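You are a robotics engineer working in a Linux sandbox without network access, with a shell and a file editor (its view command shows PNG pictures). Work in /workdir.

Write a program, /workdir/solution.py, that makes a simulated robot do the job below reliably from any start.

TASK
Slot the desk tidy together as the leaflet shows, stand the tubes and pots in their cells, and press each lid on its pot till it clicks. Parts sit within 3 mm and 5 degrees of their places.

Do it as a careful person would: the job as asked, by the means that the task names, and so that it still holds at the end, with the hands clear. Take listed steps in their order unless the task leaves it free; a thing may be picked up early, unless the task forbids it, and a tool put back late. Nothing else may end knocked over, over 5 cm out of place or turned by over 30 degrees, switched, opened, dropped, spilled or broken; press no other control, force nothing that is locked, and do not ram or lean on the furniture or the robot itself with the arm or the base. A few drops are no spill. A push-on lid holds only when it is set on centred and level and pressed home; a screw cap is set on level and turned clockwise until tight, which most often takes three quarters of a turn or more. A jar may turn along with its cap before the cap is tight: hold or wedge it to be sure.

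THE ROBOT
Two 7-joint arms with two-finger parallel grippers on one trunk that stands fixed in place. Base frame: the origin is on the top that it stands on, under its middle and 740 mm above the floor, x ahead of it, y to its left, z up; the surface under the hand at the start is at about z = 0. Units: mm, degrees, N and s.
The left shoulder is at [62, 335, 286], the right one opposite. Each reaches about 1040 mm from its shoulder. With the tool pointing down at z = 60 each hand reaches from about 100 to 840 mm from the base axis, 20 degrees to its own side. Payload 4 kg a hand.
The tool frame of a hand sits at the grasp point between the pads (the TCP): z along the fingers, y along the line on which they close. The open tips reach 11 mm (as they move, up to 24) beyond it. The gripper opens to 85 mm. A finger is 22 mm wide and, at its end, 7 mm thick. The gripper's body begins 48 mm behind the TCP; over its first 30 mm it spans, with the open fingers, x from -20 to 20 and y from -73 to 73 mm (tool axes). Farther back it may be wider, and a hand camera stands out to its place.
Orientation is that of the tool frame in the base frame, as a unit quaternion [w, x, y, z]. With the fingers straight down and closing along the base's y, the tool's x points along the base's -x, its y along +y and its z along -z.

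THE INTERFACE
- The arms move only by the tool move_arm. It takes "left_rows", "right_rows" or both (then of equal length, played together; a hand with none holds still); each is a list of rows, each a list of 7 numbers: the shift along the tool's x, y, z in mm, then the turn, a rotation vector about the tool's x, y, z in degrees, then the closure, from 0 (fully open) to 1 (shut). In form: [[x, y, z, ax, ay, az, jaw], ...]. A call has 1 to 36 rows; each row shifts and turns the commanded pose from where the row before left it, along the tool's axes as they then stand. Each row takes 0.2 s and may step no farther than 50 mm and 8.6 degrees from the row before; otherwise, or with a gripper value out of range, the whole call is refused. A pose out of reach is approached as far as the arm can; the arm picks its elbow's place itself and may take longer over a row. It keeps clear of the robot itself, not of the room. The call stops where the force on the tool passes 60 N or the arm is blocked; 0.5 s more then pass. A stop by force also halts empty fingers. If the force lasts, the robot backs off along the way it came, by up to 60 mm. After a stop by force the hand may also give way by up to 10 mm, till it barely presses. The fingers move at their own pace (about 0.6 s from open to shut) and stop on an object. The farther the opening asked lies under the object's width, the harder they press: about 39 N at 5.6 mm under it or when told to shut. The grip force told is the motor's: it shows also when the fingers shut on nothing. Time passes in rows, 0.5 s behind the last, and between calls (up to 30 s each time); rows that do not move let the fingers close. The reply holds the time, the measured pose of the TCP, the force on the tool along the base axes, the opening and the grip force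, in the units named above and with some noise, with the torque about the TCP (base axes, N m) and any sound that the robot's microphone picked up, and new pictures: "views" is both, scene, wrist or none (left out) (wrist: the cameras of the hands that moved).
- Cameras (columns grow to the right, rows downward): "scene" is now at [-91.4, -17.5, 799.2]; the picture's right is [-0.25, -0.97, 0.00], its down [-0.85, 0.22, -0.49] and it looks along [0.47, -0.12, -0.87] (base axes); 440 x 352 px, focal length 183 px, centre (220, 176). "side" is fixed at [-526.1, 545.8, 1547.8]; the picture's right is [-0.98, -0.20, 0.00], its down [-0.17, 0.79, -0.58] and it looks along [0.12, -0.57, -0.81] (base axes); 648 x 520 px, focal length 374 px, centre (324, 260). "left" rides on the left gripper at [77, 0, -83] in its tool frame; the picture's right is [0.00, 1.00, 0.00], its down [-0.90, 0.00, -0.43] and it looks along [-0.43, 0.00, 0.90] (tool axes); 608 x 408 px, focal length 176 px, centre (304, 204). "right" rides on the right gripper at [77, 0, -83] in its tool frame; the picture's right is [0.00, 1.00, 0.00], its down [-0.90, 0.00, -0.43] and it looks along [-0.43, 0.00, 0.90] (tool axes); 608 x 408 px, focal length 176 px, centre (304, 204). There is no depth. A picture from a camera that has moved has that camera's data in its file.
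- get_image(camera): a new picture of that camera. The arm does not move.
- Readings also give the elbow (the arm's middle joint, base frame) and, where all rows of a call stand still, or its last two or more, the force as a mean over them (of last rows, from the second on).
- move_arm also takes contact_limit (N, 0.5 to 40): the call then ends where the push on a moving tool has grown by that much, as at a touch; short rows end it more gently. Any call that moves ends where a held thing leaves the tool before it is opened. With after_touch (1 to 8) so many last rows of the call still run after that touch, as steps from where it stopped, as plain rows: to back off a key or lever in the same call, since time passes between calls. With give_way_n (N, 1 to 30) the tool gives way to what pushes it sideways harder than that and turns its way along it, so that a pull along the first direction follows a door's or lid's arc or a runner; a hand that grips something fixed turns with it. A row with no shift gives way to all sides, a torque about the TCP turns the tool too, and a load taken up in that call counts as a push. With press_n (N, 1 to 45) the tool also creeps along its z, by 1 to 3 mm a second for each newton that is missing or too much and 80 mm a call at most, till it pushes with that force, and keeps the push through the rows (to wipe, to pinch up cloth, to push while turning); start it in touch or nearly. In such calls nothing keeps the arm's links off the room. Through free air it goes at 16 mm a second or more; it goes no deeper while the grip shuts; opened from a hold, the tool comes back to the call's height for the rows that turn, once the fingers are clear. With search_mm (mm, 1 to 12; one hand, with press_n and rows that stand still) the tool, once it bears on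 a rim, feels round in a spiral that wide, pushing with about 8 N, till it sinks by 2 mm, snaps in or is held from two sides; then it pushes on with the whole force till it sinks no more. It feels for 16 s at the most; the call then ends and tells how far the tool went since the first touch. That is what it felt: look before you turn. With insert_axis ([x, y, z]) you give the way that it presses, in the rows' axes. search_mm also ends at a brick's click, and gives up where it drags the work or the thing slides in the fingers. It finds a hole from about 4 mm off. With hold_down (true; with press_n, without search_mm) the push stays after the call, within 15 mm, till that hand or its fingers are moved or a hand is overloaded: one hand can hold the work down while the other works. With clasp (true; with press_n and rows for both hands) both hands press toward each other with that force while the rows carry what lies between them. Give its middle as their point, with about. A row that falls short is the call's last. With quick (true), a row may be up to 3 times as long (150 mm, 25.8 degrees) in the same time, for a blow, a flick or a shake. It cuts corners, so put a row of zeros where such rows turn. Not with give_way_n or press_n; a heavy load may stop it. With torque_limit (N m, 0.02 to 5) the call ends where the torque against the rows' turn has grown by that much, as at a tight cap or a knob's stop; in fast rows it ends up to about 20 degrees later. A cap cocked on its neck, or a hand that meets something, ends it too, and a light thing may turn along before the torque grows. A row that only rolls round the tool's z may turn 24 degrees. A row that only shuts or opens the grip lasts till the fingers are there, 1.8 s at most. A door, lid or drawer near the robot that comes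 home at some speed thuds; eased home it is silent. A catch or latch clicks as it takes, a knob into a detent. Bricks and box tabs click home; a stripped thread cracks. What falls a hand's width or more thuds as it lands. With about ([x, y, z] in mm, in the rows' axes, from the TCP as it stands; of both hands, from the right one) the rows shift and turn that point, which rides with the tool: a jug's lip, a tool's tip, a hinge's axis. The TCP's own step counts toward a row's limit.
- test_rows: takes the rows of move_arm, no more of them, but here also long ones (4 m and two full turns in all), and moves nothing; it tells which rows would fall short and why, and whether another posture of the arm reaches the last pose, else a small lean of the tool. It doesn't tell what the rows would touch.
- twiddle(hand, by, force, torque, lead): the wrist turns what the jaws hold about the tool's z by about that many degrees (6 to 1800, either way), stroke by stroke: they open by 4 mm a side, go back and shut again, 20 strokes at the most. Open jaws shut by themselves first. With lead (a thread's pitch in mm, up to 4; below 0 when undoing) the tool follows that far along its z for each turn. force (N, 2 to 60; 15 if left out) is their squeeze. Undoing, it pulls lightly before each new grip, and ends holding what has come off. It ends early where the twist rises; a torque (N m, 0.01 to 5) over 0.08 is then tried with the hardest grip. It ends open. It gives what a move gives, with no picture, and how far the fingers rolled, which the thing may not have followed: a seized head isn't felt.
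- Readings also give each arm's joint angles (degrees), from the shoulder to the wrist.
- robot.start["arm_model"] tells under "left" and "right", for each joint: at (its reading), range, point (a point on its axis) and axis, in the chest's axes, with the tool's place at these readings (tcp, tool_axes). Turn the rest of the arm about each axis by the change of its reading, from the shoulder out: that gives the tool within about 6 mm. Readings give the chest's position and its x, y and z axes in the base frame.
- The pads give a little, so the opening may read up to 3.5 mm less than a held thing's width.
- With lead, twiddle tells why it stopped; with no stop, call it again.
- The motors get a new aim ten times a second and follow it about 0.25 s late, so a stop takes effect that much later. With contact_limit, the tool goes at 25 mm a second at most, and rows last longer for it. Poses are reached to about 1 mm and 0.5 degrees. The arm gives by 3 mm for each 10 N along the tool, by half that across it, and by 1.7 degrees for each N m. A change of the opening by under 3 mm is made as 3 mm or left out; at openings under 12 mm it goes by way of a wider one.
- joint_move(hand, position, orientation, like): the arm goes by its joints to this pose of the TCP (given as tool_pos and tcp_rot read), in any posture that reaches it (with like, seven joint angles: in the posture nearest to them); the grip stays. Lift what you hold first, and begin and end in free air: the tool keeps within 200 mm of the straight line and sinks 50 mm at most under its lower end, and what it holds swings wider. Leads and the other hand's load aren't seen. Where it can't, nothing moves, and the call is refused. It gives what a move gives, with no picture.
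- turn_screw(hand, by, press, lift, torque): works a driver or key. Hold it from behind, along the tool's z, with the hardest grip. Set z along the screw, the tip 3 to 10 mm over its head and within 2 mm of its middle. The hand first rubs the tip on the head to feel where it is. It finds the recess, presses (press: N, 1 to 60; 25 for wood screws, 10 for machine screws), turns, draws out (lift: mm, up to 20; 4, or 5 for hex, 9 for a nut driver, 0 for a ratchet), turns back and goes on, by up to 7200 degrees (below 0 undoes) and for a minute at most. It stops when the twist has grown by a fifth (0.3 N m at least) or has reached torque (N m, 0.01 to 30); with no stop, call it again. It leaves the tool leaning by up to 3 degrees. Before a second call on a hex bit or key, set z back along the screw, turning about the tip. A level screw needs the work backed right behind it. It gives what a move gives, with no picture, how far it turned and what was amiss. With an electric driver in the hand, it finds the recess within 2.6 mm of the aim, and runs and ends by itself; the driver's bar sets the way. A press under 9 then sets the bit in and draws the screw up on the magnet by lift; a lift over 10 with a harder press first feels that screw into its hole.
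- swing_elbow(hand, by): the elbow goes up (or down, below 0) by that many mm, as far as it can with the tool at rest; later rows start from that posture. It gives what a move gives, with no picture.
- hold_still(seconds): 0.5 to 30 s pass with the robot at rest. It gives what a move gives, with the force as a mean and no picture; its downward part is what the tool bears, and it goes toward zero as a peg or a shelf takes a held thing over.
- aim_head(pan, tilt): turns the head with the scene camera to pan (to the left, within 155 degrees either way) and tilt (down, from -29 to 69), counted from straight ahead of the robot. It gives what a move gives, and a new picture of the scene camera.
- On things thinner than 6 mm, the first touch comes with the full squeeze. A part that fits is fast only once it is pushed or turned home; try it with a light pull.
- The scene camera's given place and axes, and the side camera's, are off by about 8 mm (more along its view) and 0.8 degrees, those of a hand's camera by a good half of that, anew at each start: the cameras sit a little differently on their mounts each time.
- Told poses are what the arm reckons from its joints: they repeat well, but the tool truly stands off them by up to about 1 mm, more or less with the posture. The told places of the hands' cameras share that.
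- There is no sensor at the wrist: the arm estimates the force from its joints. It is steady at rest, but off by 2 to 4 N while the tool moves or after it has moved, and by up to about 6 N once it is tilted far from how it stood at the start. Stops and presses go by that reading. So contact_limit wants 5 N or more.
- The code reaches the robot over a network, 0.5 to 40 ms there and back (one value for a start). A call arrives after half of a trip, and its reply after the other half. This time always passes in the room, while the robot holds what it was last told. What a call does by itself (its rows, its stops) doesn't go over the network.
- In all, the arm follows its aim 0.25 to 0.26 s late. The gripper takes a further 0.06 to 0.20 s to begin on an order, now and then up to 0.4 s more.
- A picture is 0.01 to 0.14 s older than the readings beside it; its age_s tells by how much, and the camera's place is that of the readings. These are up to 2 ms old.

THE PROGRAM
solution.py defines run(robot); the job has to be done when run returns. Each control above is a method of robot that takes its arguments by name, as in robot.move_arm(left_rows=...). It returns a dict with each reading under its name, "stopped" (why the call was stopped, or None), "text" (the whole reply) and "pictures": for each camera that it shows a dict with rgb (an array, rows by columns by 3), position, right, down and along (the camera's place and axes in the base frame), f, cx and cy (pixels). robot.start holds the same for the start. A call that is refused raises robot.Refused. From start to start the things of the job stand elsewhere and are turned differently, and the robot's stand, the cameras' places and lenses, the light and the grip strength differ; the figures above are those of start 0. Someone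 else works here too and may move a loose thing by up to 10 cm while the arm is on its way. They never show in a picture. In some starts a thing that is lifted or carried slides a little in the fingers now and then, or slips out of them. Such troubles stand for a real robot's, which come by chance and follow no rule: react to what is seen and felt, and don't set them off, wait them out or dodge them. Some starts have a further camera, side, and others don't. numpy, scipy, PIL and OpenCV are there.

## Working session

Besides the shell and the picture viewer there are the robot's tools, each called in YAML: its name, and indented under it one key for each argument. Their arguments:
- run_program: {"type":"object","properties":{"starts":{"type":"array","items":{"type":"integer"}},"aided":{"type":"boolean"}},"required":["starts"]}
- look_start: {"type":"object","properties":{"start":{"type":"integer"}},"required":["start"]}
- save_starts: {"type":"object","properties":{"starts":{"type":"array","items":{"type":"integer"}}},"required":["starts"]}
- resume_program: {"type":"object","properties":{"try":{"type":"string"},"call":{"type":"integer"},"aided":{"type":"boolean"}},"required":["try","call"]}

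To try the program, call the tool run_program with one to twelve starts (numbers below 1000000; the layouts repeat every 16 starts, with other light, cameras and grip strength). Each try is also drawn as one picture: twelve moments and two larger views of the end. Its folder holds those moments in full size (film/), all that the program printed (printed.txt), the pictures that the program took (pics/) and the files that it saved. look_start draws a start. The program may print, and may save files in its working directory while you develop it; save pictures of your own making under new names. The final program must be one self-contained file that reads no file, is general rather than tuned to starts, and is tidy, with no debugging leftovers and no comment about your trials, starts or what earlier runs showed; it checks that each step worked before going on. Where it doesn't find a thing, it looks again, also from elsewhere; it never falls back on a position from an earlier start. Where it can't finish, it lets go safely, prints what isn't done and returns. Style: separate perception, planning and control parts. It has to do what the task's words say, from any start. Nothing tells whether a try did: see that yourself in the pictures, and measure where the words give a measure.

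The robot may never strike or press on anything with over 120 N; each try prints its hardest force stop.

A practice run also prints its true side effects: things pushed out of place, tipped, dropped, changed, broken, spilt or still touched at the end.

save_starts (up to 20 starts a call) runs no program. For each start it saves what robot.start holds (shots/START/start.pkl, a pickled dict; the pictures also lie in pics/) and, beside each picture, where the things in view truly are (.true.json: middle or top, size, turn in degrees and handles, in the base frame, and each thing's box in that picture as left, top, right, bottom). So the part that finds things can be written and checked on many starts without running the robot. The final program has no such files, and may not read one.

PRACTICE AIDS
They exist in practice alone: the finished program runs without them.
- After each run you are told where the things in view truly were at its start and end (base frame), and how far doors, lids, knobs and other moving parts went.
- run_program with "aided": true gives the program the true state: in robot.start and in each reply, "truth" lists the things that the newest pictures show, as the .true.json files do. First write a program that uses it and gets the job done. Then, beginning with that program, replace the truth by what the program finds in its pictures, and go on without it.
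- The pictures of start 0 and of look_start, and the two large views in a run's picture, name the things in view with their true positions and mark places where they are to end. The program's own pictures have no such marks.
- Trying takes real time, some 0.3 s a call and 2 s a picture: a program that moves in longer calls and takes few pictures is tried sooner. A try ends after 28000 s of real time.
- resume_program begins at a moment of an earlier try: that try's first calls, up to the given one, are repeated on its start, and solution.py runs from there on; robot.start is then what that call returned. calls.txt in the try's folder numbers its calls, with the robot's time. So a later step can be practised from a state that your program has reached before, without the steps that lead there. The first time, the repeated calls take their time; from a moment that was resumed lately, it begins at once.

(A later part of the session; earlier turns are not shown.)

```bash
cd /workdir/dev; ./lg.sh 026_start90 | grep -vE ' track|found|swing|play|confirm|grip|seated' | cut -c1-200 | head -90; for s in 76 84 88 89 90 91 92 93 94 95 96 97; do f=../runs/026_start$s/log.txt; echo $s drop $(grep -c DROPPED $f) shift $(grep -c shifted $f) short $(grep -c 'fell short' $f) retry $(grep -c retry $f) missed $(grep -c missed $f) searched $(grep -c searched $f) refound $(grep -c refound $f) thud $(grep -c thud $f); done
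```

```text
43 v7 calibrated [0.7 4.3 -1.3] [0.2 0.2 -0] s0.98 n2544 fl0 [332 14.3 0] berr[-0.7 1.1] -0.7
87 v15 calibrated [3.1 1.3 -10.3] [0 -0.3 0.2] s0.97 n2528 fl0 [333 14.2 0] berr[-0.8 0.1] -0.5
100 v18 rack [355.2 211.1 0] -90.0 s0.96 n494 fl188 other s0.68 n349 fl53
114 v21 rack [469.6 -0.8 0] -0.0 s0.85 n459 fl215 other s0.62 n336 fl88
114 v21 PART sloping panel 1 left 14 [0 0 46.3] 0 0.0 0.0
159 v28 inspect sloping panel 1 s0.94 n16 fl16 [0.1 0] TRUE[0 0.9 0.5] tilt0
159 v28 PART sloping panel 2 left 14 [0 0 46.3] 0 0.0 0.0
194 v35 inspect sloping panel 2 s0.94 n16 fl16 [0.4 -0] TRUE[0 1 0.5] tilt0
194 v35 PART sloping panel 3 left 14 [0 0 46.3] 0 0.0 0.0
232 v42 inspect sloping panel 3 s0.82 n14 fl14 [0.2 0] TRUE[0 0 0.5] tilt0
232 v42 PART sloping panel 4 left 8 [0 0 46.3] 0 0.0 0.0
258 v48 retry [338.8 -69.8 57.2] F[-4 2.9 2.8] op4.2 
270 v50 retry [337.3 -71.2 63.7] F[0.1 -0.4 2.4] op4.2 TOUCH
282 v52 retry [338.8 -71.6 64.9] F[-1.2 -0.7 3.1] op4.2 TOUCH
294 v55 retry [341.6 -68.9 62] F[-1.1 0.3 0.1] op4.2 
306 v57 retry [339.3 -73.7 62.5] F[-1.9 0.5 1.8] op4.2 TOUCH
319 v60 retry [342.7 -67.7 62.8] F[-1.1 -1.5 2.1] op4.2 
347 v63 checked s0.80 n167 fl10 err[1.5 0.6 1.8] tilt4 guess err[0 2.1 1.2] tilt4 moved [-1.5 1.6 -0.6] [0.2 0.1 0.8]
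361 v66 retry [339.6 -69.7 56.5] F[-5.1 3.3 3.1] op4.2 
376 v69 retry [340.7 -70.4 58] F[-1.8 1.1 0.2] op4.2 
392 v72 retry [344 -71.5 61.3] F[-0.5 -1.6 2.7] op4.2 
406 v75 retry [343.3 -69.3 61.8] F[-1 1.1 3.1] op4.2 
419 v77 retry [339.9 -73.2 64.5] F[0.1 -0.2 2.8] op4.2 TOUCH
434 v80 retry [341.9 -68.8 59.8] F[-1.4 -1.3 0.6] op4.2 
446 v80 set down [356.7 160 51.7] F[0.4 -0.3 2.4] op4.2 TOUCH [356.2 160.1 52.9]
477 v85 searched sloping panel 4 0.58 [355.8 159.6 6] 0 err[-1.5 0.2 0.5] tilt0
477 v85 PART sloping panel 4 left 8 [0 0 46.3] 0 0.0 0.0
512 v91 retry [339 -70.9 55.8] F[-4.6 1.4 2.4] op4.2 
527 v94 retry [342.3 -71.5 61.4] F[-0.9 -0.8 2.1] op4.2 
540 v97 retry [345.2 -74 61] F[-1.5 0.9 3.3] op4.2 
554 v100 retry [342 -71 61.3] F[0.1 -1.1 2.8] op4.2 
567 v103 retry [346.8 -74.7 61.1] F[-0.5 1.3 0.4] op4.2 
578 v106 retry [341.4 -69.6 61.7] F[-1.1 -3.6 2.1] op4.2 
605 v109 checked s0.87 n182 fl18 err[0.9 0.5 1.5] tilt1 guess err[-0.1 2.2 1.5] tilt1 moved [-1.1 2 -0.1] [0.5 0.3 0.4]
626 v113 inspect sloping panel 4 s0.82 n14 fl14 [-0.1 0] TRUE[0.2 0.1 0.5] tilt0
628 v114 inspect sloping panel 1 s0.94 n16 fl16 [-0.1 0] TRUE[-0.1 0.9 0.5] tilt0
630 v115 inspect sloping panel 2 s0.88 n15 fl15 [0 0] TRUE[-0.1 0 0.5] tilt0
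632 v116 inspect sloping panel 3 s0.82 n14 fl14 [0 0] TRUE[0.1 0 0.5] tilt0
634 v117 inspect sloping panel 4 s0.94 n16 fl16 [-0.2 0] TRUE[0.2 0.1 0.5] tilt0
634 v117 PART tall slotted panel left 7 [0 0 52.3] 0 0.0 0.0
677 v124 inspect tall slotted panel s0.96 n22 fl22 [0 -1] TRUE[0.8 -0.9 0] tilt0
677 v124 PART medium slotted panel left 7 [0 0 38.3] 0 0.0 0.0
710 v131 inspect medium slotted panel s1.00 n23 fl23 [0 3.8] TRUE[0.9 -1.1 0] tilt0
710 v131 PART low slotted panel left 40 [0 12 44.3] 0 0.0 0.0
740 v138 inspect low slotted panel s1.00 n24 fl24 [0 -0.1] TRUE[1 -1.2 0] tilt0
740 v138 PART purple tube left 15 [0 0 90.1] 0 80.0 270.0
773 v144 inspect purple tube s1.00 n96 fl0 [2.3 -1.2] TRUE[3 -2 0] tilt0
782 v144 shifted [366.6 -40.6 105.7] F[0.4 -2 2.3] op43.3 [1.1 2.4 0]
788 v145 inspect purple tube s1.00 n96 fl0 [-1.2 -0.5] TRUE[-1 -0.8 0] tilt0
788 v145 PART teal tube right 12 [0 0 95.1] 0 230.0 350.0
831 v151 inspect teal tube s1.00 n96 fl0 [-0.4 -0.9] TRUE[-0.1 -0.9 0] tilt0
831 v151 PART blue tube right 6 [0 0 100.1] 0 200.0 340.0
866 v157 inspect blue tube s1.00 n96 fl0 [1 -1.4] TRUE[0.7 -2.1 0] tilt0
876 v157 shifted [358.1 71.3 114.2] F[-2 1.9 0.7] op42.9 [1.3 1.1 -0]
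882 v158 inspect blue tube s1.00 n96 fl0 [0 -0.4] TRUE[-0.3 -1 0] tilt0
882 v158 PART red pot right 17 [0 0 72.6] 0 200.0 270.0
918 v164 inspect red pot s1.00 n96 fl0 [0.9 0.5] TRUE[0.9 -0.2 0] tilt0
918 v164 PART orange pot right 23 [0 0 72.6] 0 150.0 310.0
952 v170 inspect orange pot s1.00 n96 fl0 [0.2 -0.1] TRUE[0 -1.1 0] tilt0
952 v170 PART yellow pot left 28 [0 0 72.6] 0 30.0 140.0
996 v176 inspect yellow pot s1.00 n96 fl0 [1.3 -0.1] TRUE[1.1 -1.1 0] tilt0
996 v176 PART red pot lid left 10 [0 0 38.2] 0 30.0 130.0
1016 v180 touch [303.4 66 110.1] F[0 -0.9 4.7] op14.8 TOUCH (([-0.1, 0 , 1.4]), 0.1452585633751122)
1019 v180 ! None ['heard: snap'] [303.7 65.6 108.1] [49 24 2 120 -1 36 90]
1020 v180 press [303.8 65.8 108.3] F[2.3 -0.3 3.3] op14.8 (([0.2, 0.5, -0.4]), 0.1192069223968868)
1026 v181 inspect red pot lid s0.90 n47 fl0 [0.6 0.8] TRUE[0.9 -0.2 0] tilt0
1026 v181 PART orange pot lid left 6 [0 0 38.2] 0 30.0 120.0
1052 v185 touch [306.2 10 110.3] F[0.7 -0.9 2.3] op14.8 TOUCH (([0.3, 0 , 1.2]), 0.11841653677991537)
1054 v185 ! None ['heard: snap'] [306.5 9.4 108.5] [53 28 1 111 -1 40 95]
1056 v185 press [306.2 9.6 108.6] F[-1 -0.5 4] op14.8 (([0.8, 0 , -0.5]), 0.11846224800653676)
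1062 v186 inspect orange pot lid s1.00 n52 fl0 [1.5 -0] TRUE[1 -1.1 0] tilt0
1073 v186 shifted [306.1 11.8 108.2] F[-0.9 -0.6 2.9] op14.8 [-0.1 1.5 -0]
1079 v187 inspect orange pot lid s1.00 n52 fl0 [-0.1 -0] TRUE[-1 -1 0] tilt0
1079 v187 PART yellow pot lid left 6 [0 0 38.2] 0 80.0 120.0
1106 v191 touch [310.1 -47.8 110.4] F[0.3 -0.7 3.7] op14.8 TOUCH (([0.7, 0.2, 1.3]), 0.10283391552216041)
1108 v191 ! None ['heard: snap'] [310.2 -48.6 108.7] [45 34 -17 101 14 46 78]
1110 v191 press [310.2 -48.3 108.8] F[-1.5 -0.2 7.3] op14.8 (([1.4, 0.2, -0.3]), 0.2031950394902219)
1117 v192 inspect yellow pot lid s1.00 n52 fl0 [2.6 0.3] None
1123 v192 shifted [310.1 -45.5 108.4] F[0.8 -0.7 2.7] op14.8 [-0.4 2.6 -0]
1130 v193 inspect yellow pot lid s0.96 n50 fl0 [0.3 -0.2] None
1132 v194 inspect purple tube s1.00 n96 fl0 [-1.1 -0.1] TRUE[-1 -0.8 0] tilt0
1134 v195 inspect teal tube s1.00 n96 fl0 [-0.6 -1] TRUE[-0.1 -0.9 0] tilt0
1136 v196 inspect blue tube s1.00 n96 fl0 [-0.5 -0.3] TRUE[-0.3 -1 0] tilt0
1138 v197 inspect red pot lid s1.00 n52 fl0 [0.5 0.6] TRUE[0.9 -0.2 0] tilt0
1140 v198 inspect orange pot lid s1.00 n52 fl0 [-1 0] TRUE[-1 -1 0] tilt0
1142 v199 inspect yellow pot lid s1.00 n52 fl0 [0.4 -0.2] None
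1148 v199 END
76 drop 0 shift 3 short 0 retry 0 missed 0 searched 0 refound 0 thud 0
84 drop 0 shift 1 short 0 retry 0 missed 1 searched 2 refound 0 thud 0
88 drop 0 shift 4 short 0 retry 0 missed 1 searched 1 refound 0 thud 0
89 drop 0 shift 4 short 0 retry 0 missed 1 searched 1 refound 0 thud 0
90 drop 0 shift 4 short 0 retry 18 missed 0 searched 1 refound 0 thud 0
91 drop 1 shift 3 short 0 retry 0 missed 1 searched 2 refound 0 thud 0
92 drop 0 shift 6 short 1 retry 1 missed 0 searched 0 refound 0 thud 0
93 drop 0 shift 3 short 0 retry 0 missed 0 searched 0 refound 0 thud 0
94 drop 0 shift 3 short 0 retry 0 missed 1 searched 1 refound 0 thud 0
95 drop 0 shift 5 short 0 retry 1 missed 0 searched 0 refound 0 thud 0
96 drop 0 shift 4 short 0 retry 0 missed 0 searched 0 refound 0 thud 0
97 drop 1 shift 5 short 0 retry 0 missed 0 searched 1 refound 0 thud 1
```

```bash
cd /workdir/dev; ./lg.sh 026_start90 | awk '$1>=160 && $1<=345' | cut -c1-220;  ./lg.sh 026_start90 | awk '$1>=476 && $1<=530 || $1>=595 && $1<=627' | cut -c1-220
```

```text
162 v29 confirm s0.93 n138 fl42 own s0.94 n16 fl16 err[-1 0 0.5] tilt0
166 v30 confirm s0.89 n229 fl67 own s0.97 n30 fl30 err[-0.9 0.1 0.5] tilt0
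168 v30 grip [355.1 227.9 51.7] F[-0.1 2.9 0.6] op4.2 
173 v32 track s0.98 n315 fl12 moved [-0.2 0.3] berr[-0.6 -0.3] 0.1 held err[-0.1 0 0.2] tilt4
176 v33 track s0.90 n191 fl10 moved [-0.3 -0.2] berr[-0.3 -0.1] 0.1 held err[-0.5 -0.1 0.1] tilt4
186 v34 seated [-0.1 1.6 0.2] 0.1 [335.1 42.6 52.9] F[-2 1.7 9.3] op4.2 held err[-0.4 0 0.3] tilt0
194 v35 track s0.97 n327 fl31 moved [0 1] berr[-0.6 -0.3] 0.3 
194 v35 inspect sloping panel 2 s0.94 n16 fl16 [0.4 -0] TRUE[0 1 0.5] tilt0
194 v35 PART sloping panel 3 left 14 [0 0 46.3] 0 0.0 0.0
197 v36 confirm s0.95 n143 fl28 own s0.94 n16 fl16 err[-2.4 -0.1 0.4] tilt0
204 v37 confirm s0.96 n240 fl46 own s0.90 n28 fl28 err[-0.9 -0.1 0.5] tilt0
206 v37 grip [355.3 194.5 51.8] F[0.2 0 2.1] op4.2 
212 v39 track s0.97 n261 fl27 moved [0.2 0.3] berr[-0.8 -0.6] 0.4 SLIP[0 -0.1 -3.2 -2.3 0 -0] held err[-0.4 1.1 0.5] tilt6
214 v40 track s0.90 n146 fl13 moved [-0.3 -0.1] berr[-0.5 -0.4] 0.4 SLIP[0 0.4 -2.7 -2 0 -0] held err[-0.8 1 -0.4] tilt4
224 v41 seated [0 -0.5 0.4] 0.5 [336.3 -13.6 56.4] F[-4.9 1 2.7] op4.2 SLIP[0 -0.1 -3.2 -2.3 0 -0] held err[-0.6 0.7 1.2] tilt0
232 v42 track s0.98 n275 fl46 moved [0.1 -0.1] berr[-0.9 0.6] 0.3 
232 v42 inspect sloping panel 3 s0.82 n14 fl14 [0.2 0] TRUE[0 0 0.5] tilt0
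232 v42 PART sloping panel 4 left 8 [0 0 46.3] 0 0.0 0.0
235 v43 confirm s0.97 n167 fl15 own s0.94 n16 fl16 err[-2.4 0.7 0.4] tilt0
239 v44 confirm s0.82 n242 fl29 own s0.94 n29 fl29 err[-0.7 0.3 0.5] tilt0
241 v44 grip [354.6 160.8 51.7] F[0.3 0.5 1.7] op4.2 
247 v46 track s0.95 n212 fl41 moved [0.3 0.3] berr[-1.2 0.2] 0.4 held err[-0.3 1.4 -0.4] tilt4
249 v47 track s0.74 n93 fl29 moved [-0.1 -0.2] berr[-1 0.4] 0.2 held err[-0.6 1.6 -0.2] tilt4
258 v48 seated [-0.5 -0.4 4.5] 0.9 [338.8 -69.8 57.2] F[-4 2.9 2.8] op4.2 held err[-0.8 0.7 0] tilt1
258 v48 retry [338.8 -69.8 57.2] F[-4 2.9 2.8] op4.2 
262 v49 track s0.96 n203 fl43 moved [0.3 -0.4] berr[-1.5 0.6] 0.2 SLIP[0 0.3 0.3 -0.7 0 -0] held err[-0.5 1.3 -0.2] tilt4
265 v50 track s0.74 n92 fl31 moved [-0.4 0.1] berr[-1.1 0.4] 0.2 SLIP[0 0.3 0.3 -0.7 0 -0] held err[-0.2 0.7 0.1] tilt4
270 v50 retry [337.3 -71.2 63.7] F[0.1 -0.4 2.4] op4.2 TOUCH
274 v51 track s0.96 n215 fl42 moved [-0.4 0] berr[-1.1 0.5] 0.3 SLIP[0 0.2 0.5 1 0 0] held err[0.3 0.8 -0.5] tilt3
277 v52 track s0.74 n91 fl35 moved [-0.3 1] berr[-0.8 -0.5] 0.7 SLIP[0 -0.3 0 0.7 0 0] held err[-0.3 1.3 0] tilt4
282 v52 retry [338.8 -71.6 64.9] F[-1.2 -0.7 3.1] op4.2 TOUCH
286 v53 track s0.95 n232 fl41 moved [0.2 0.1] berr[-1.4 0.4] 0.2 SLIP[0 -0.3 0 1 0 0] held err[-0.1 0.8 -0.1] tilt4
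289 v54 track s0.64 n89 fl32 moved [-1.1 0.5] berr[-0.3 -0.1] 0.8 SLIP[0 -1.2 -1 0.5 0 0] held err[-0.2 2.5 0.8] tilt4
294 v55 seated [-1.4 -0.4 9.5] 3.8 [341.6 -68.9 62] F[-1.1 0.3 0.1] op4.2 SLIP[0 -0.3 0 1 0 0] held err[-0.9 0.8 0.2] tilt4
294 v55 retry [341.6 -68.9 62] F[-1.1 0.3 0.1] op4.2 
298 v56 track s0.94 n213 fl38 moved [0.1 0.2] berr[-1.5 0.2] 0.3 SLIP[0 -0.8 -0.5 0.7 0 0] held err[-0.7 1.2 -0] tilt4
300 v57 track s0.67 n84 fl28 moved [0 -0.1] berr[-1.5 0.4] 0.2 SLIP[0 -0.5 -0.3 0.7 0 0] held err[-0.1 1.3 1] tilt4
306 v57 retry [339.3 -73.7 62.5] F[-1.9 0.5 1.8] op4.2 TOUCH
310 v58 track s0.97 n237 fl43 moved [-0.1 0.1] berr[-1.4 0.1] 0.3 SLIP[0 -1.3 -0.5 2.8 0 0] held err[-0.2 1.6 0.9] tilt2
313 v59 track s0.81 n116 fl13 moved [-0.5 -0.4] berr[-0.8 0.5] 0.2 SLIP[0 -1.9 -1.3 2.5 0 0] held err[0.1 1.9 1.6] tilt4
319 v60 seated [-2.7 -0.6 9.4] 2.8 [342.7 -67.7 62.8] F[-1.1 -1.5 2.1] op4.2 SLIP[0 -1.8 -1 4 0 0] held err[-0.7 1.5 1.2] tilt2
319 v60 retry [342.7 -67.7 62.8] F[-1.1 -1.5 2.1] op4.2 
340 v63 swing [10 17 1 77 -35 93 -79] -> [-20 0 12 96 0 83 43] [0.2 -0.1 -0.2] 6.8 None
477 v85 track s0.95 n1160 fl185 moved [-0.2 0] berr[-0.6 -0.3] -0.4 
477 v85 searched sloping panel 4 0.58 [355.8 159.6 6] 0 err[-1.5 0.2 0.5] tilt0
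477 v85 PART sloping panel 4 left 8 [0 0 46.3] 0 0.0 0.0
488 v86 confirm s0.96 n164 fl15 own s0.88 n15 fl15 err[-1.3 1 0.5] tilt0
496 v87 confirm s0.90 n264 fl14 own s0.90 n28 fl28 err[-1.3 0.9 0.5] tilt0
497 v87 grip [355.1 160.3 51.8] F[-0.9 -0.2 2.8] op4.2 
502 v89 track s0.97 n219 fl44 moved [0.5 0.2] berr[-1.1 -0.5] -0.5 held err[-0.4 1.5 0.3] tilt4
505 v90 track s0.66 n83 fl27 moved [0.1 -0.2] berr[-1.1 -0.3] -0.0 held err[-0.2 1.4 0.6] tilt4
512 v91 seated [-0.3 -0.6 3] 0.4 [339 -70.9 55.8] F[-4.6 1.4 2.4] op4.2 held err[-0.8 1.2 -0.5] tilt1
512 v91 retry [339 -70.9 55.8] F[-4.6 1.4 2.4] op4.2 
516 v92 track s0.95 n212 fl43 moved [0.9 -0.6] berr[-1 0.1] -0.1 SLIP[0 0 -0.2 -0.8 0 -0] held err[-0.7 1.8 -0] tilt4
519 v93 track s0.77 n96 fl25 moved [-0.2 -0.1] berr[-0.8 0.2] -0.1 SLIP[0 -0.8 -1 -1 0 -0] held err[-0.5 2.3 0.6] tilt4
527 v94 seated [-0.7 -0.1 8.7] 4.1 [342.3 -71.5 61.4] F[-0.9 -0.8 2.1] op4.2 SLIP[0 0.3 0 -0.5 0 -0] held err[-0.4 1.2 -0] tilt4
527 v94 retry [342.3 -71.5 61.4] F[-0.9 -0.8 2.1] op4.2 
530 v95 track s0.96 n217 fl41 moved [0.3 0.4] berr[-1.3 -0.3] -0.3 SLIP[0 0 -0.2 -0.8 0 -0] held err[-0.3 1.2 -0.3] tilt4
605 v109 checked s0.87 n182 fl18 err[0.9 0.5 1.5] tilt1 guess err[-0.1 2.2 1.5] tilt1 moved [-1.1 2 -0.1] [0.5 0.3 0.4]
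607 v110 track s0.96 n216 fl41 moved [-0.5 -0.4] berr[-1.5 0.2] 0.5 held err[-0.5 0.3 1.6] tilt4
609 v111 track s0.88 n114 fl36 moved [0 0.7] berr[-1.5 -0.5] 0.2 held err[-0.8 1.1 1.3] tilt4
618 v112 seated [-0.1 0.9 -0.9] 0.2 [339.9 -71.4 52.5] F[-4.9 2.1 7.3] op4.2 SLIP[0 0.3 0.5 0.2 0 0] held err[-0.3 0.2 1.4] tilt1
626 v113 track s0.93 n212 fl59 moved [0.4 -0.5] berr[-0.8 0.7] 0.0 
626 v113 inspect sloping panel 4 s0.82 n14 fl14 [-0.1 0] TRUE[0.2 0.1 0.5] tilt0
```

```bash
cd /workdir/dev; for d in ../runs/02[3-6]_*; do r=$(basename $d); ./lg.sh $r | grep -B1 retry | grep -v '^--' | grep -E 'seated|TOUCH' | cut -c1-110 | head -4 | sed "s/^/$r /"; done | head -70; echo; for d in ../runs/02[5-6]_*; do ./lg.sh $(basename $d) | grep seated | grep 'op4\.[0-9]' ; done | awk '{gsub(/[\[\]]/,""); print int($6+0.5+10)-10}' | sort -n | uniq -c
```

```text
023_start75 171 v28 seated [-0.2 1.7 1] 2.5 [309 -25 56] F[-1.9 -0.3 2.2] op4.0 SLIP[0 -0.8 0 2.7 0 -0] held err[1.1 1.3 0
023_start75 185 v31 seated [0 6.6 1.4] 3.3 [316.2 -24.3 56.6] F[-0.1 -0.7 2.7] op4.0 SLIP[0 -1.8 -0.2 5.5 0 -0] held err[0
023_start75 202 v34 seated [0.7 4.6 1.2] 2.8 [317.4 -25.1 56.8] F[0.7 -0.1 2.2] op4.0 SLIP[0 -3.3 -0.9 8 0 -0] held err[0.
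023_start75 218 v37 seated [-1 4.9 5.9] 0.1 [318.7 -23.3 60.6] F[0.9 -1.7 0.3] op4.0 SLIP[0 -2.4 0.1 8 0 -0] held err[0.6 
024_start75 267 v47 retry [317.3 -139.7 65.3] F[0 -1.8 -0.3] op4.0 TOUCH
025_start76 203 v33 retry [313.2 -53.6 75.2] F[-1.4 -0.2 1.8] op3.9 TOUCH
026_start90 258 v48 seated [-0.5 -0.4 4.5] 0.9 [338.8 -69.8 57.2] F[-4 2.9 2.8] op4.2 held err[-0.8 0.7 0] tilt1
026_start90 270 v50 retry [337.3 -71.2 63.7] F[0.1 -0.4 2.4] op4.2 TOUCH
026_start90 282 v52 retry [338.8 -71.6 64.9] F[-1.2 -0.7 3.1] op4.2 TOUCH
026_start90 294 v55 seated [-1.4 -0.4 9.5] 3.8 [341.6 -68.9 62] F[-1.1 0.3 0.1] op4.2 SLIP[0 -0.3 0 1 0 0] held err[-0.9 0
026_start92 208 v34 seated [0.2 3.3 3.6] 3.7 [311.8 -55 56.4] F[-3.2 -1.1 1.2] op4.0 SLIP[0 -0.8 0 4 0 -0] held err[1 -0.2
026_start95 262 v47 retry [305.6 -124.6 64.6] F[-1.8 0.3 -0.2] op4.0 TOUCH

      3 -1
    127 0
      3 1
      1 2
      1 3
      2 4
      1 5
      1 6
      4 7
      2 8
      3 9
      1 10
      1 14
      3 17
      1 20
      1 24
      1 29
      1 32
```

```bash
cd /workdir/dev; for d in ../runs/02[4-6]_*; do r=$(basename $d); ./lg.sh $r | awk -v r=$r '/PART/{p=$4" "$5} /seated/ && /op[34]\.[0-9]/{s=$0; gsub(/[\[\]]/,"",s); split(s,a," "); if (a[6]>1.2 || a[7]>1.5) print r,p,$0}' | cut -c1-200; done | grep -v start90; ./lg.sh 026_start92 | grep -B6 -A3 'fell short' | cut -c1-260; for s in 84 88 89 91 94; do ./lg.sh 026_start$s | grep -B4 -A3 'missed' | grep -v track | cut -c1-200; echo; done
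```

```text
025_start77 medium slotted 351 v66 seated [0.4 0.5 20.1] 1.7 [290.5 12 79.3] F[3 1.7 1.3] op4.1 SLIP[0 0 -6.8 -1.2 0 0] held err[0.4 -0.3 -0.1] tilt2
025_start77 medium slotted 363 v69 seated [-0.1 -0.6 7.1] 1.9 [289.4 11.9 66.1] F[1.8 2.2 2.4] op4.1 SLIP[0 0.1 -6.5 -3 0 0] held err[0.6 0.1 -0.1] tilt2
025_start77 medium slotted 374 v72 seated [-0.5 -0.2 31.7] 0.8 [289.7 11.1 90.4] F[1.1 -0.6 0.5] op4.1 SLIP[0 -0.2 -6.3 -3.5 0 0] held err[0.4 0.7 0.3] tilt0
025_start77 medium slotted 388 v75 seated [2.1 0.4 24] 0.8 [290.4 9.7 82.7] F[1.2 2.8 2.2] op4.1 SLIP[0 -0.2 -6.3 -3.2 0 0] held err[-0.4 0.2 0] tilt1
025_start81 low slotted 409 v78 seated [-0.6 0.9 16.6] 0.2 [263.1 -51.6 80.2] F[-0.1 0 -1.1] op3.9 held err[-0.1 -0.4 0.4] tilt0
025_start82 low slotted 432 v73 seated [-0.7 -0.1 13.6] 1.0 [280.4 -118.9 66.6] F[-0.2 1.6 -0.4] op4.0 SLIP[0 -0.1 0.3 1 0 0] held err[0.9 -0.9 0.5] tilt1
025_start83 low slotted 378 v73 seated [0.1 0.6 16.8] 0.1 [226 1.7 69.9] F[-0.3 -0.1 -0.9] op4.0 held err[0.7 -0.8 0.2] tilt0
025_start87 low slotted 365 v73 seated [0.6 0.4 16.6] 0.2 [279.6 13 80.9] F[-0.1 -0.2 0.6] op4.0 held err[-0.6 -0.9 0.4] tilt0
026_start84 tall slotted 396 v68 seated [0.4 -0.1 28.6] 0.1 [112.5 -17.2 115.1] F[1.9 1.3 -0.1] op4.0 held err[-0.4 -0.2 0.4] tilt0
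026_start92 sloping panel 208 v34 seated [0.2 3.3 3.6] 3.7 [311.8 -55 56.4] F[-3.2 -1.1 1.2] op4.0 SLIP[0 -0.8 0 4 0 -0] held err[1 -0.2 1] tilt3
026_start92 low slotted 404 v76 seated [-0.5 -0.6 16.7] 0.1 [255.7 -84.7 70] F[-0.4 -1.2 1.2] op4.0 held err[1.2 -1.3 0.3] tilt0
847 v134 grip [493.4 63.3 38.7] F[1.3 0.2 1.1] op14.4 
852 v135 track s0.88 n226 fl63 moved [0.6 -0.6] berr[-0.6 -0.4] 0.3 held 
854 v136 track s0.89 n185 fl53 moved [-0.5 0.6] berr[-0.4 -1] 0.3 held 
858 v136 touch [286.3 -138.7 110.4] F[0.5 1.2 7.8] op14.8 (([-0.2, -0.2, 0.7]), 0.09532172133725716)
861 v136 ! None ['heard: snap'] [287.3 -140.5 108.8] [55 41 -15 87 12 53 84]
862 v136 press [287.3 -140.3 108.8] F[1.6 -1 9.8] op14.8 (([1.7, 0.9, -0.9]), 0.31312283761570703)
866 v136 ! fell short [] [286.5 -138.3 144.8] [54 38 -16 85 12 58 85]
869 v137 track s0.89 n246 fl79 moved [-0.4 0.1] berr[-0.5 -0.6] 0.4 
869 v137 play s0.95 n113 fl0 [-0.5 -0.4] -0.2
869 v137 inspect yellow pot lid s0.92 n48 fl0 [0.5 -0.2] None
759 v122 inspect yellow pot s1.00 n96 fl0 [0 -0.4] TRUE[0.5 -1.4 0] tilt0
759 v122 PART red pot lid right 11 [0 0 38.2] 0 210.0 120.0
762 v123 confirm red pot lid 0.61 [159.1 184.3] err[-0.1 0.7 0] tilt0
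769 v124 confirm red pot lid 0.13 [158.7 183.8] err[0.3 1.2 0] tilt0
769 v124 missed [159.9 184.2 37.9] F[0.3 -0.1 -0.6] op28.8 
796 v129 searched red pot lid 0.66 [93.9 240.2 -1.5] 2 err[1.1 0.4 1.5] tilt0
818 v131 swing [70 34 -1 74 1 72 -11] -> [70 34 -1 74 1 72 -11] [344.3 9 0.5] 0.0 None
823 v132 searched red pot lid 0.77 [93.6 240.6 -1.2] 1 err[0.5 -0.6 1.2] tilt0

601 v94 inspect blue tube s1.00 n96 fl0 [0.5 0.1] TRUE[0.7 0.1 0] tilt0
601 v94 PART red pot right 16 [0 0 72.6] 0 100.0 90.0
604 v95 confirm red pot 0.94 [374.8 86.4] err[0.2 -0.4 0] tilt0
609 v96 confirm red pot 0.04 [253.1 28.7] err[58.9 76.3 0] tilt0
609 v96 missed [374.5 86.5 73.4] F[-2.6 -0.2 1.2] op57.5 
638 v101 searched red pot 0.86 [312.4 104.4 0] 0 err[-0.4 0.6 0] tilt0
638 v101 PART red pot right 16 [0 0 72.6] 0 130.0 90.0

748 v119 inspect red pot lid s0.88 n46 fl0 [-0.1 -1.1] TRUE[-0.1 -1 0] tilt0
748 v119 PART orange pot lid right 6 [0 0 38.2] 0 200.0 300.0
754 v120 confirm orange pot lid 0.67 [475.3 77.6] err[0.7 -0.6 0] tilt0
762 v121 confirm orange pot lid 0.38 [484.2 48.3] err[-0.2 -0.3 0] tilt0
762 v121 missed [475.2 77.5 43.5] F[-4.6 0.3 1.1] op28.1 
789 v126 searched orange pot lid 0.57 [484.2 48.4 0] 0 err[-0.2 -0.4 0] tilt0
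789 v126 PART orange pot lid right 8 [0 0 38.2] 0 280.0 20.0
795 v127 confirm orange pot lid 0.68 [484.6 48.6] err[-0.6 -0.6 0] tilt0

729 v125 inspect red pot lid s0.98 n51 fl0 [0.5 -0] TRUE[-0.1 -0.2 0] tilt0
729 v125 PART orange pot lid right 6 [0 0 38.2] 0 220.0 310.0
735 v126 confirm orange pot lid 0.70 [478.2 90.7] err[-0.2 0.3 0] tilt0
740 v127 confirm orange pot lid 0.05 [478.4 91] err[-0.4 0 0] tilt0
740 v127 missed [478.5 89.9 37.7] F[-0.5 0 0] op28.4 
759 v132 searched orange pot lid 0.61 [478.4 90.7 0] 0 err[-0.4 0.3 0] tilt0
759 v132 PART orange pot lid right 8 [0 0 38.2] 0 130.0 220.0
764 v133 confirm orange pot lid 0.70 [478.2 91] err[-0.2 0 0] tilt0

700 v117 inspect red pot lid s0.96 n50 fl0 [0 -0.9] TRUE[-1 -1 0] tilt0
700 v117 PART orange pot lid right 6 [0 0 38.2] 0 210.0 300.0
706 v118 confirm orange pot lid 0.70 [483 57.3] err[0 -1.3 0] tilt0
714 v119 confirm orange pot lid 0.61 [502.4 88.6] err[0.6 -0.6 0] tilt0
714 v119 missed [483.1 57.1 38.5] F[-0.7 0.2 0.9] op28.0 
739 v124 searched orange pot lid 0.59 [502.5 89.2 0] 0 err[0.5 -1.2 0] tilt0
739 v124 PART orange pot lid right 6 [0 0 38.2] 0 220.0 310.0
743 v125 confirm orange pot lid 0.70 [502.6 89.1] err[0.4 -1.1 0] tilt0
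```

```bash
cd /workdir/dev; cat > a.py <<'EOF'
from ed import *
sub('35','''    return dip, slide + let_down + sink''','''    return dip, slide, let_down + sink''')
sub('35','''    slide = [corner_at(v, BASE_TOP - 5.0, 4.0) for v in np.linspace(near, far, 5)[1:]]''','''    slide = [corner_at(v, BASE_TOP - 5.0, 4.0) for v in np.linspace(near, far, 5)]''')
sub('35','''as poses in the base's frame.

    One lower''','''as poses in the base's frame.

    It has three legs: one lower''')
cut('50','''            dip, rest = tilt_in(''','''            note('retry', self)''','''            legs = tilt_in(panel, self.hold, aside, beyond)
            start = self.hover(legs[0][0])
            dip, slide, rest = ([self.tool_for(pose) for pose in leg] for leg in legs)
            if not self.arm.guide(start, dip[1:], contact_limit=7.0):
                self.arm.guide(slide[0], slide[1:], contact_limit=9.0)
                self.arm.guide(slide[-1], rest, contact_limit=12.0)
                if self.seated(target):
                    return True
''')
sub('50','''            arm.follow([arm.aim.shifted(2.0 * UP), *[arm.aim.shifted(2.0 * UP + shift)] * 2, arm.aim.shifted(shift)])
''','''            lifted = arm.pose.shifted(2.0 * UP + shift)
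            arm.follow([arm.aim.shifted(2.0 * UP), arm.aim.shifted(2.0 * UP + shift)])
            arm.settle(lifted, 0.3)
            arm.move(arm.aim.shifted(-2.0 * UP))
''')
sub('50','CENTRED = 1.3','CENTRED = 1.2')
EOF
python3 a.py; grep -n -A16 'def tilt_in' src/35_plan.py; sed -n '/def guide/,/def press/p' src/40_arm.py
```

```text
434:def tilt_in(panel, hold, aside, beyond):
435-    """A sloping panel's way into its groove, which is hardly longer than it, as poses in the base's frame.
436-
437-    It has three legs: one lower corner dips in first, slides to the groove's end, and the rest is let down after it."""
438-    end = -1.0 if hold.taken.heading > 0 else 1.0
439-    u = panel.home.pos[0] + aside
440-
441-    def corner_at(v, z, pitch):
442-        return Pose([u, end * v, z], turn([-end * pitch, 0.0, 0.0])) @ level(0.0, -end * panel.half_length, 0.0)
443-
444-    near, far = panel.half_length - 3.5, panel.half_length + 0.9 + beyond
445-    dip = [corner_at(near, z, 4.0) for z in np.linspace(BASE_TOP + 3.0, BASE_TOP - 5.0, 5)]
446-    slide = [corner_at(v, BASE_TOP - 5.0, 4.0) for v in np.linspace(near, far, 5)]
447-    let_down = [corner_at(far + 1.2 * share, BASE_TOP - 5.0, 4.0 - 4.0 * share) for share in np.arange(1, 7) / 6]
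448-    sink = [corner_at(far + 1.2, z, 0.0) for z in np.linspace(BASE_TOP - 6.5, GROOVE_FLOOR - 3.5, 5)]
449-    return dip, slide, let_down + sink
450-
    def guide(self, start, poses, **options):
        """Follows the poses with the trim that the tool has got at the start."""
        trim = start.inverse() @ self.aim
        return self.follow([pose @ trim for pose in poses], **options)

    def press(self, force, **options):
```

```bash
cd /workdir/dev; ls; cat build.sh final.sh; wc -l src/*
```

```text
a.py
b.py
build.sh
cal0.py
dd.py
drops.py
dv.py
e.py
e1.py
e2.py
e3.py
e4.py
e5.py
e6.py
e7.py
e8.py
e9.py
ed.py
fallback_016.py
final.sh
g1.py
g2.py
g3.py
lg.sh
lint.py
log.txt
mk_survey.py
mont.py
pr.sh
rec.py
short.py
sm.sh
src
src_pre_tidy
sv.py
sy.py
t.py
t2.py
t3.py
tplan.py
vt.py
xlib.py
#!/bin/bash
cd /workdir; cat dev/src/*.py "$@" > solution.py; python3 -c "import ast;ast.parse(open('solution.py').read())" && wc -l solution.py
#!/bin/bash
cd /workdir; cat dev/src/*.py | grep -v '^ *note(' > solution.py; python3 -c "import ast;ast.parse(open('solution.py').read())" && wc -l solution.py; python3 -m pyflakes solution.py 2>/dev/null
   155 src/00_head.py
    29 src/05_robot.py
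   200 src/10_kit.py
   245 src/20_view.py
    53 src/22_search.py
   123 src/25_base.py
   115 src/26_parts.py
   276 src/27_fallen.py
    61 src/28_held.py
   470 src/35_plan.py
   175 src/40_arm.py
   716 src/50_job.py
  2618 total
```

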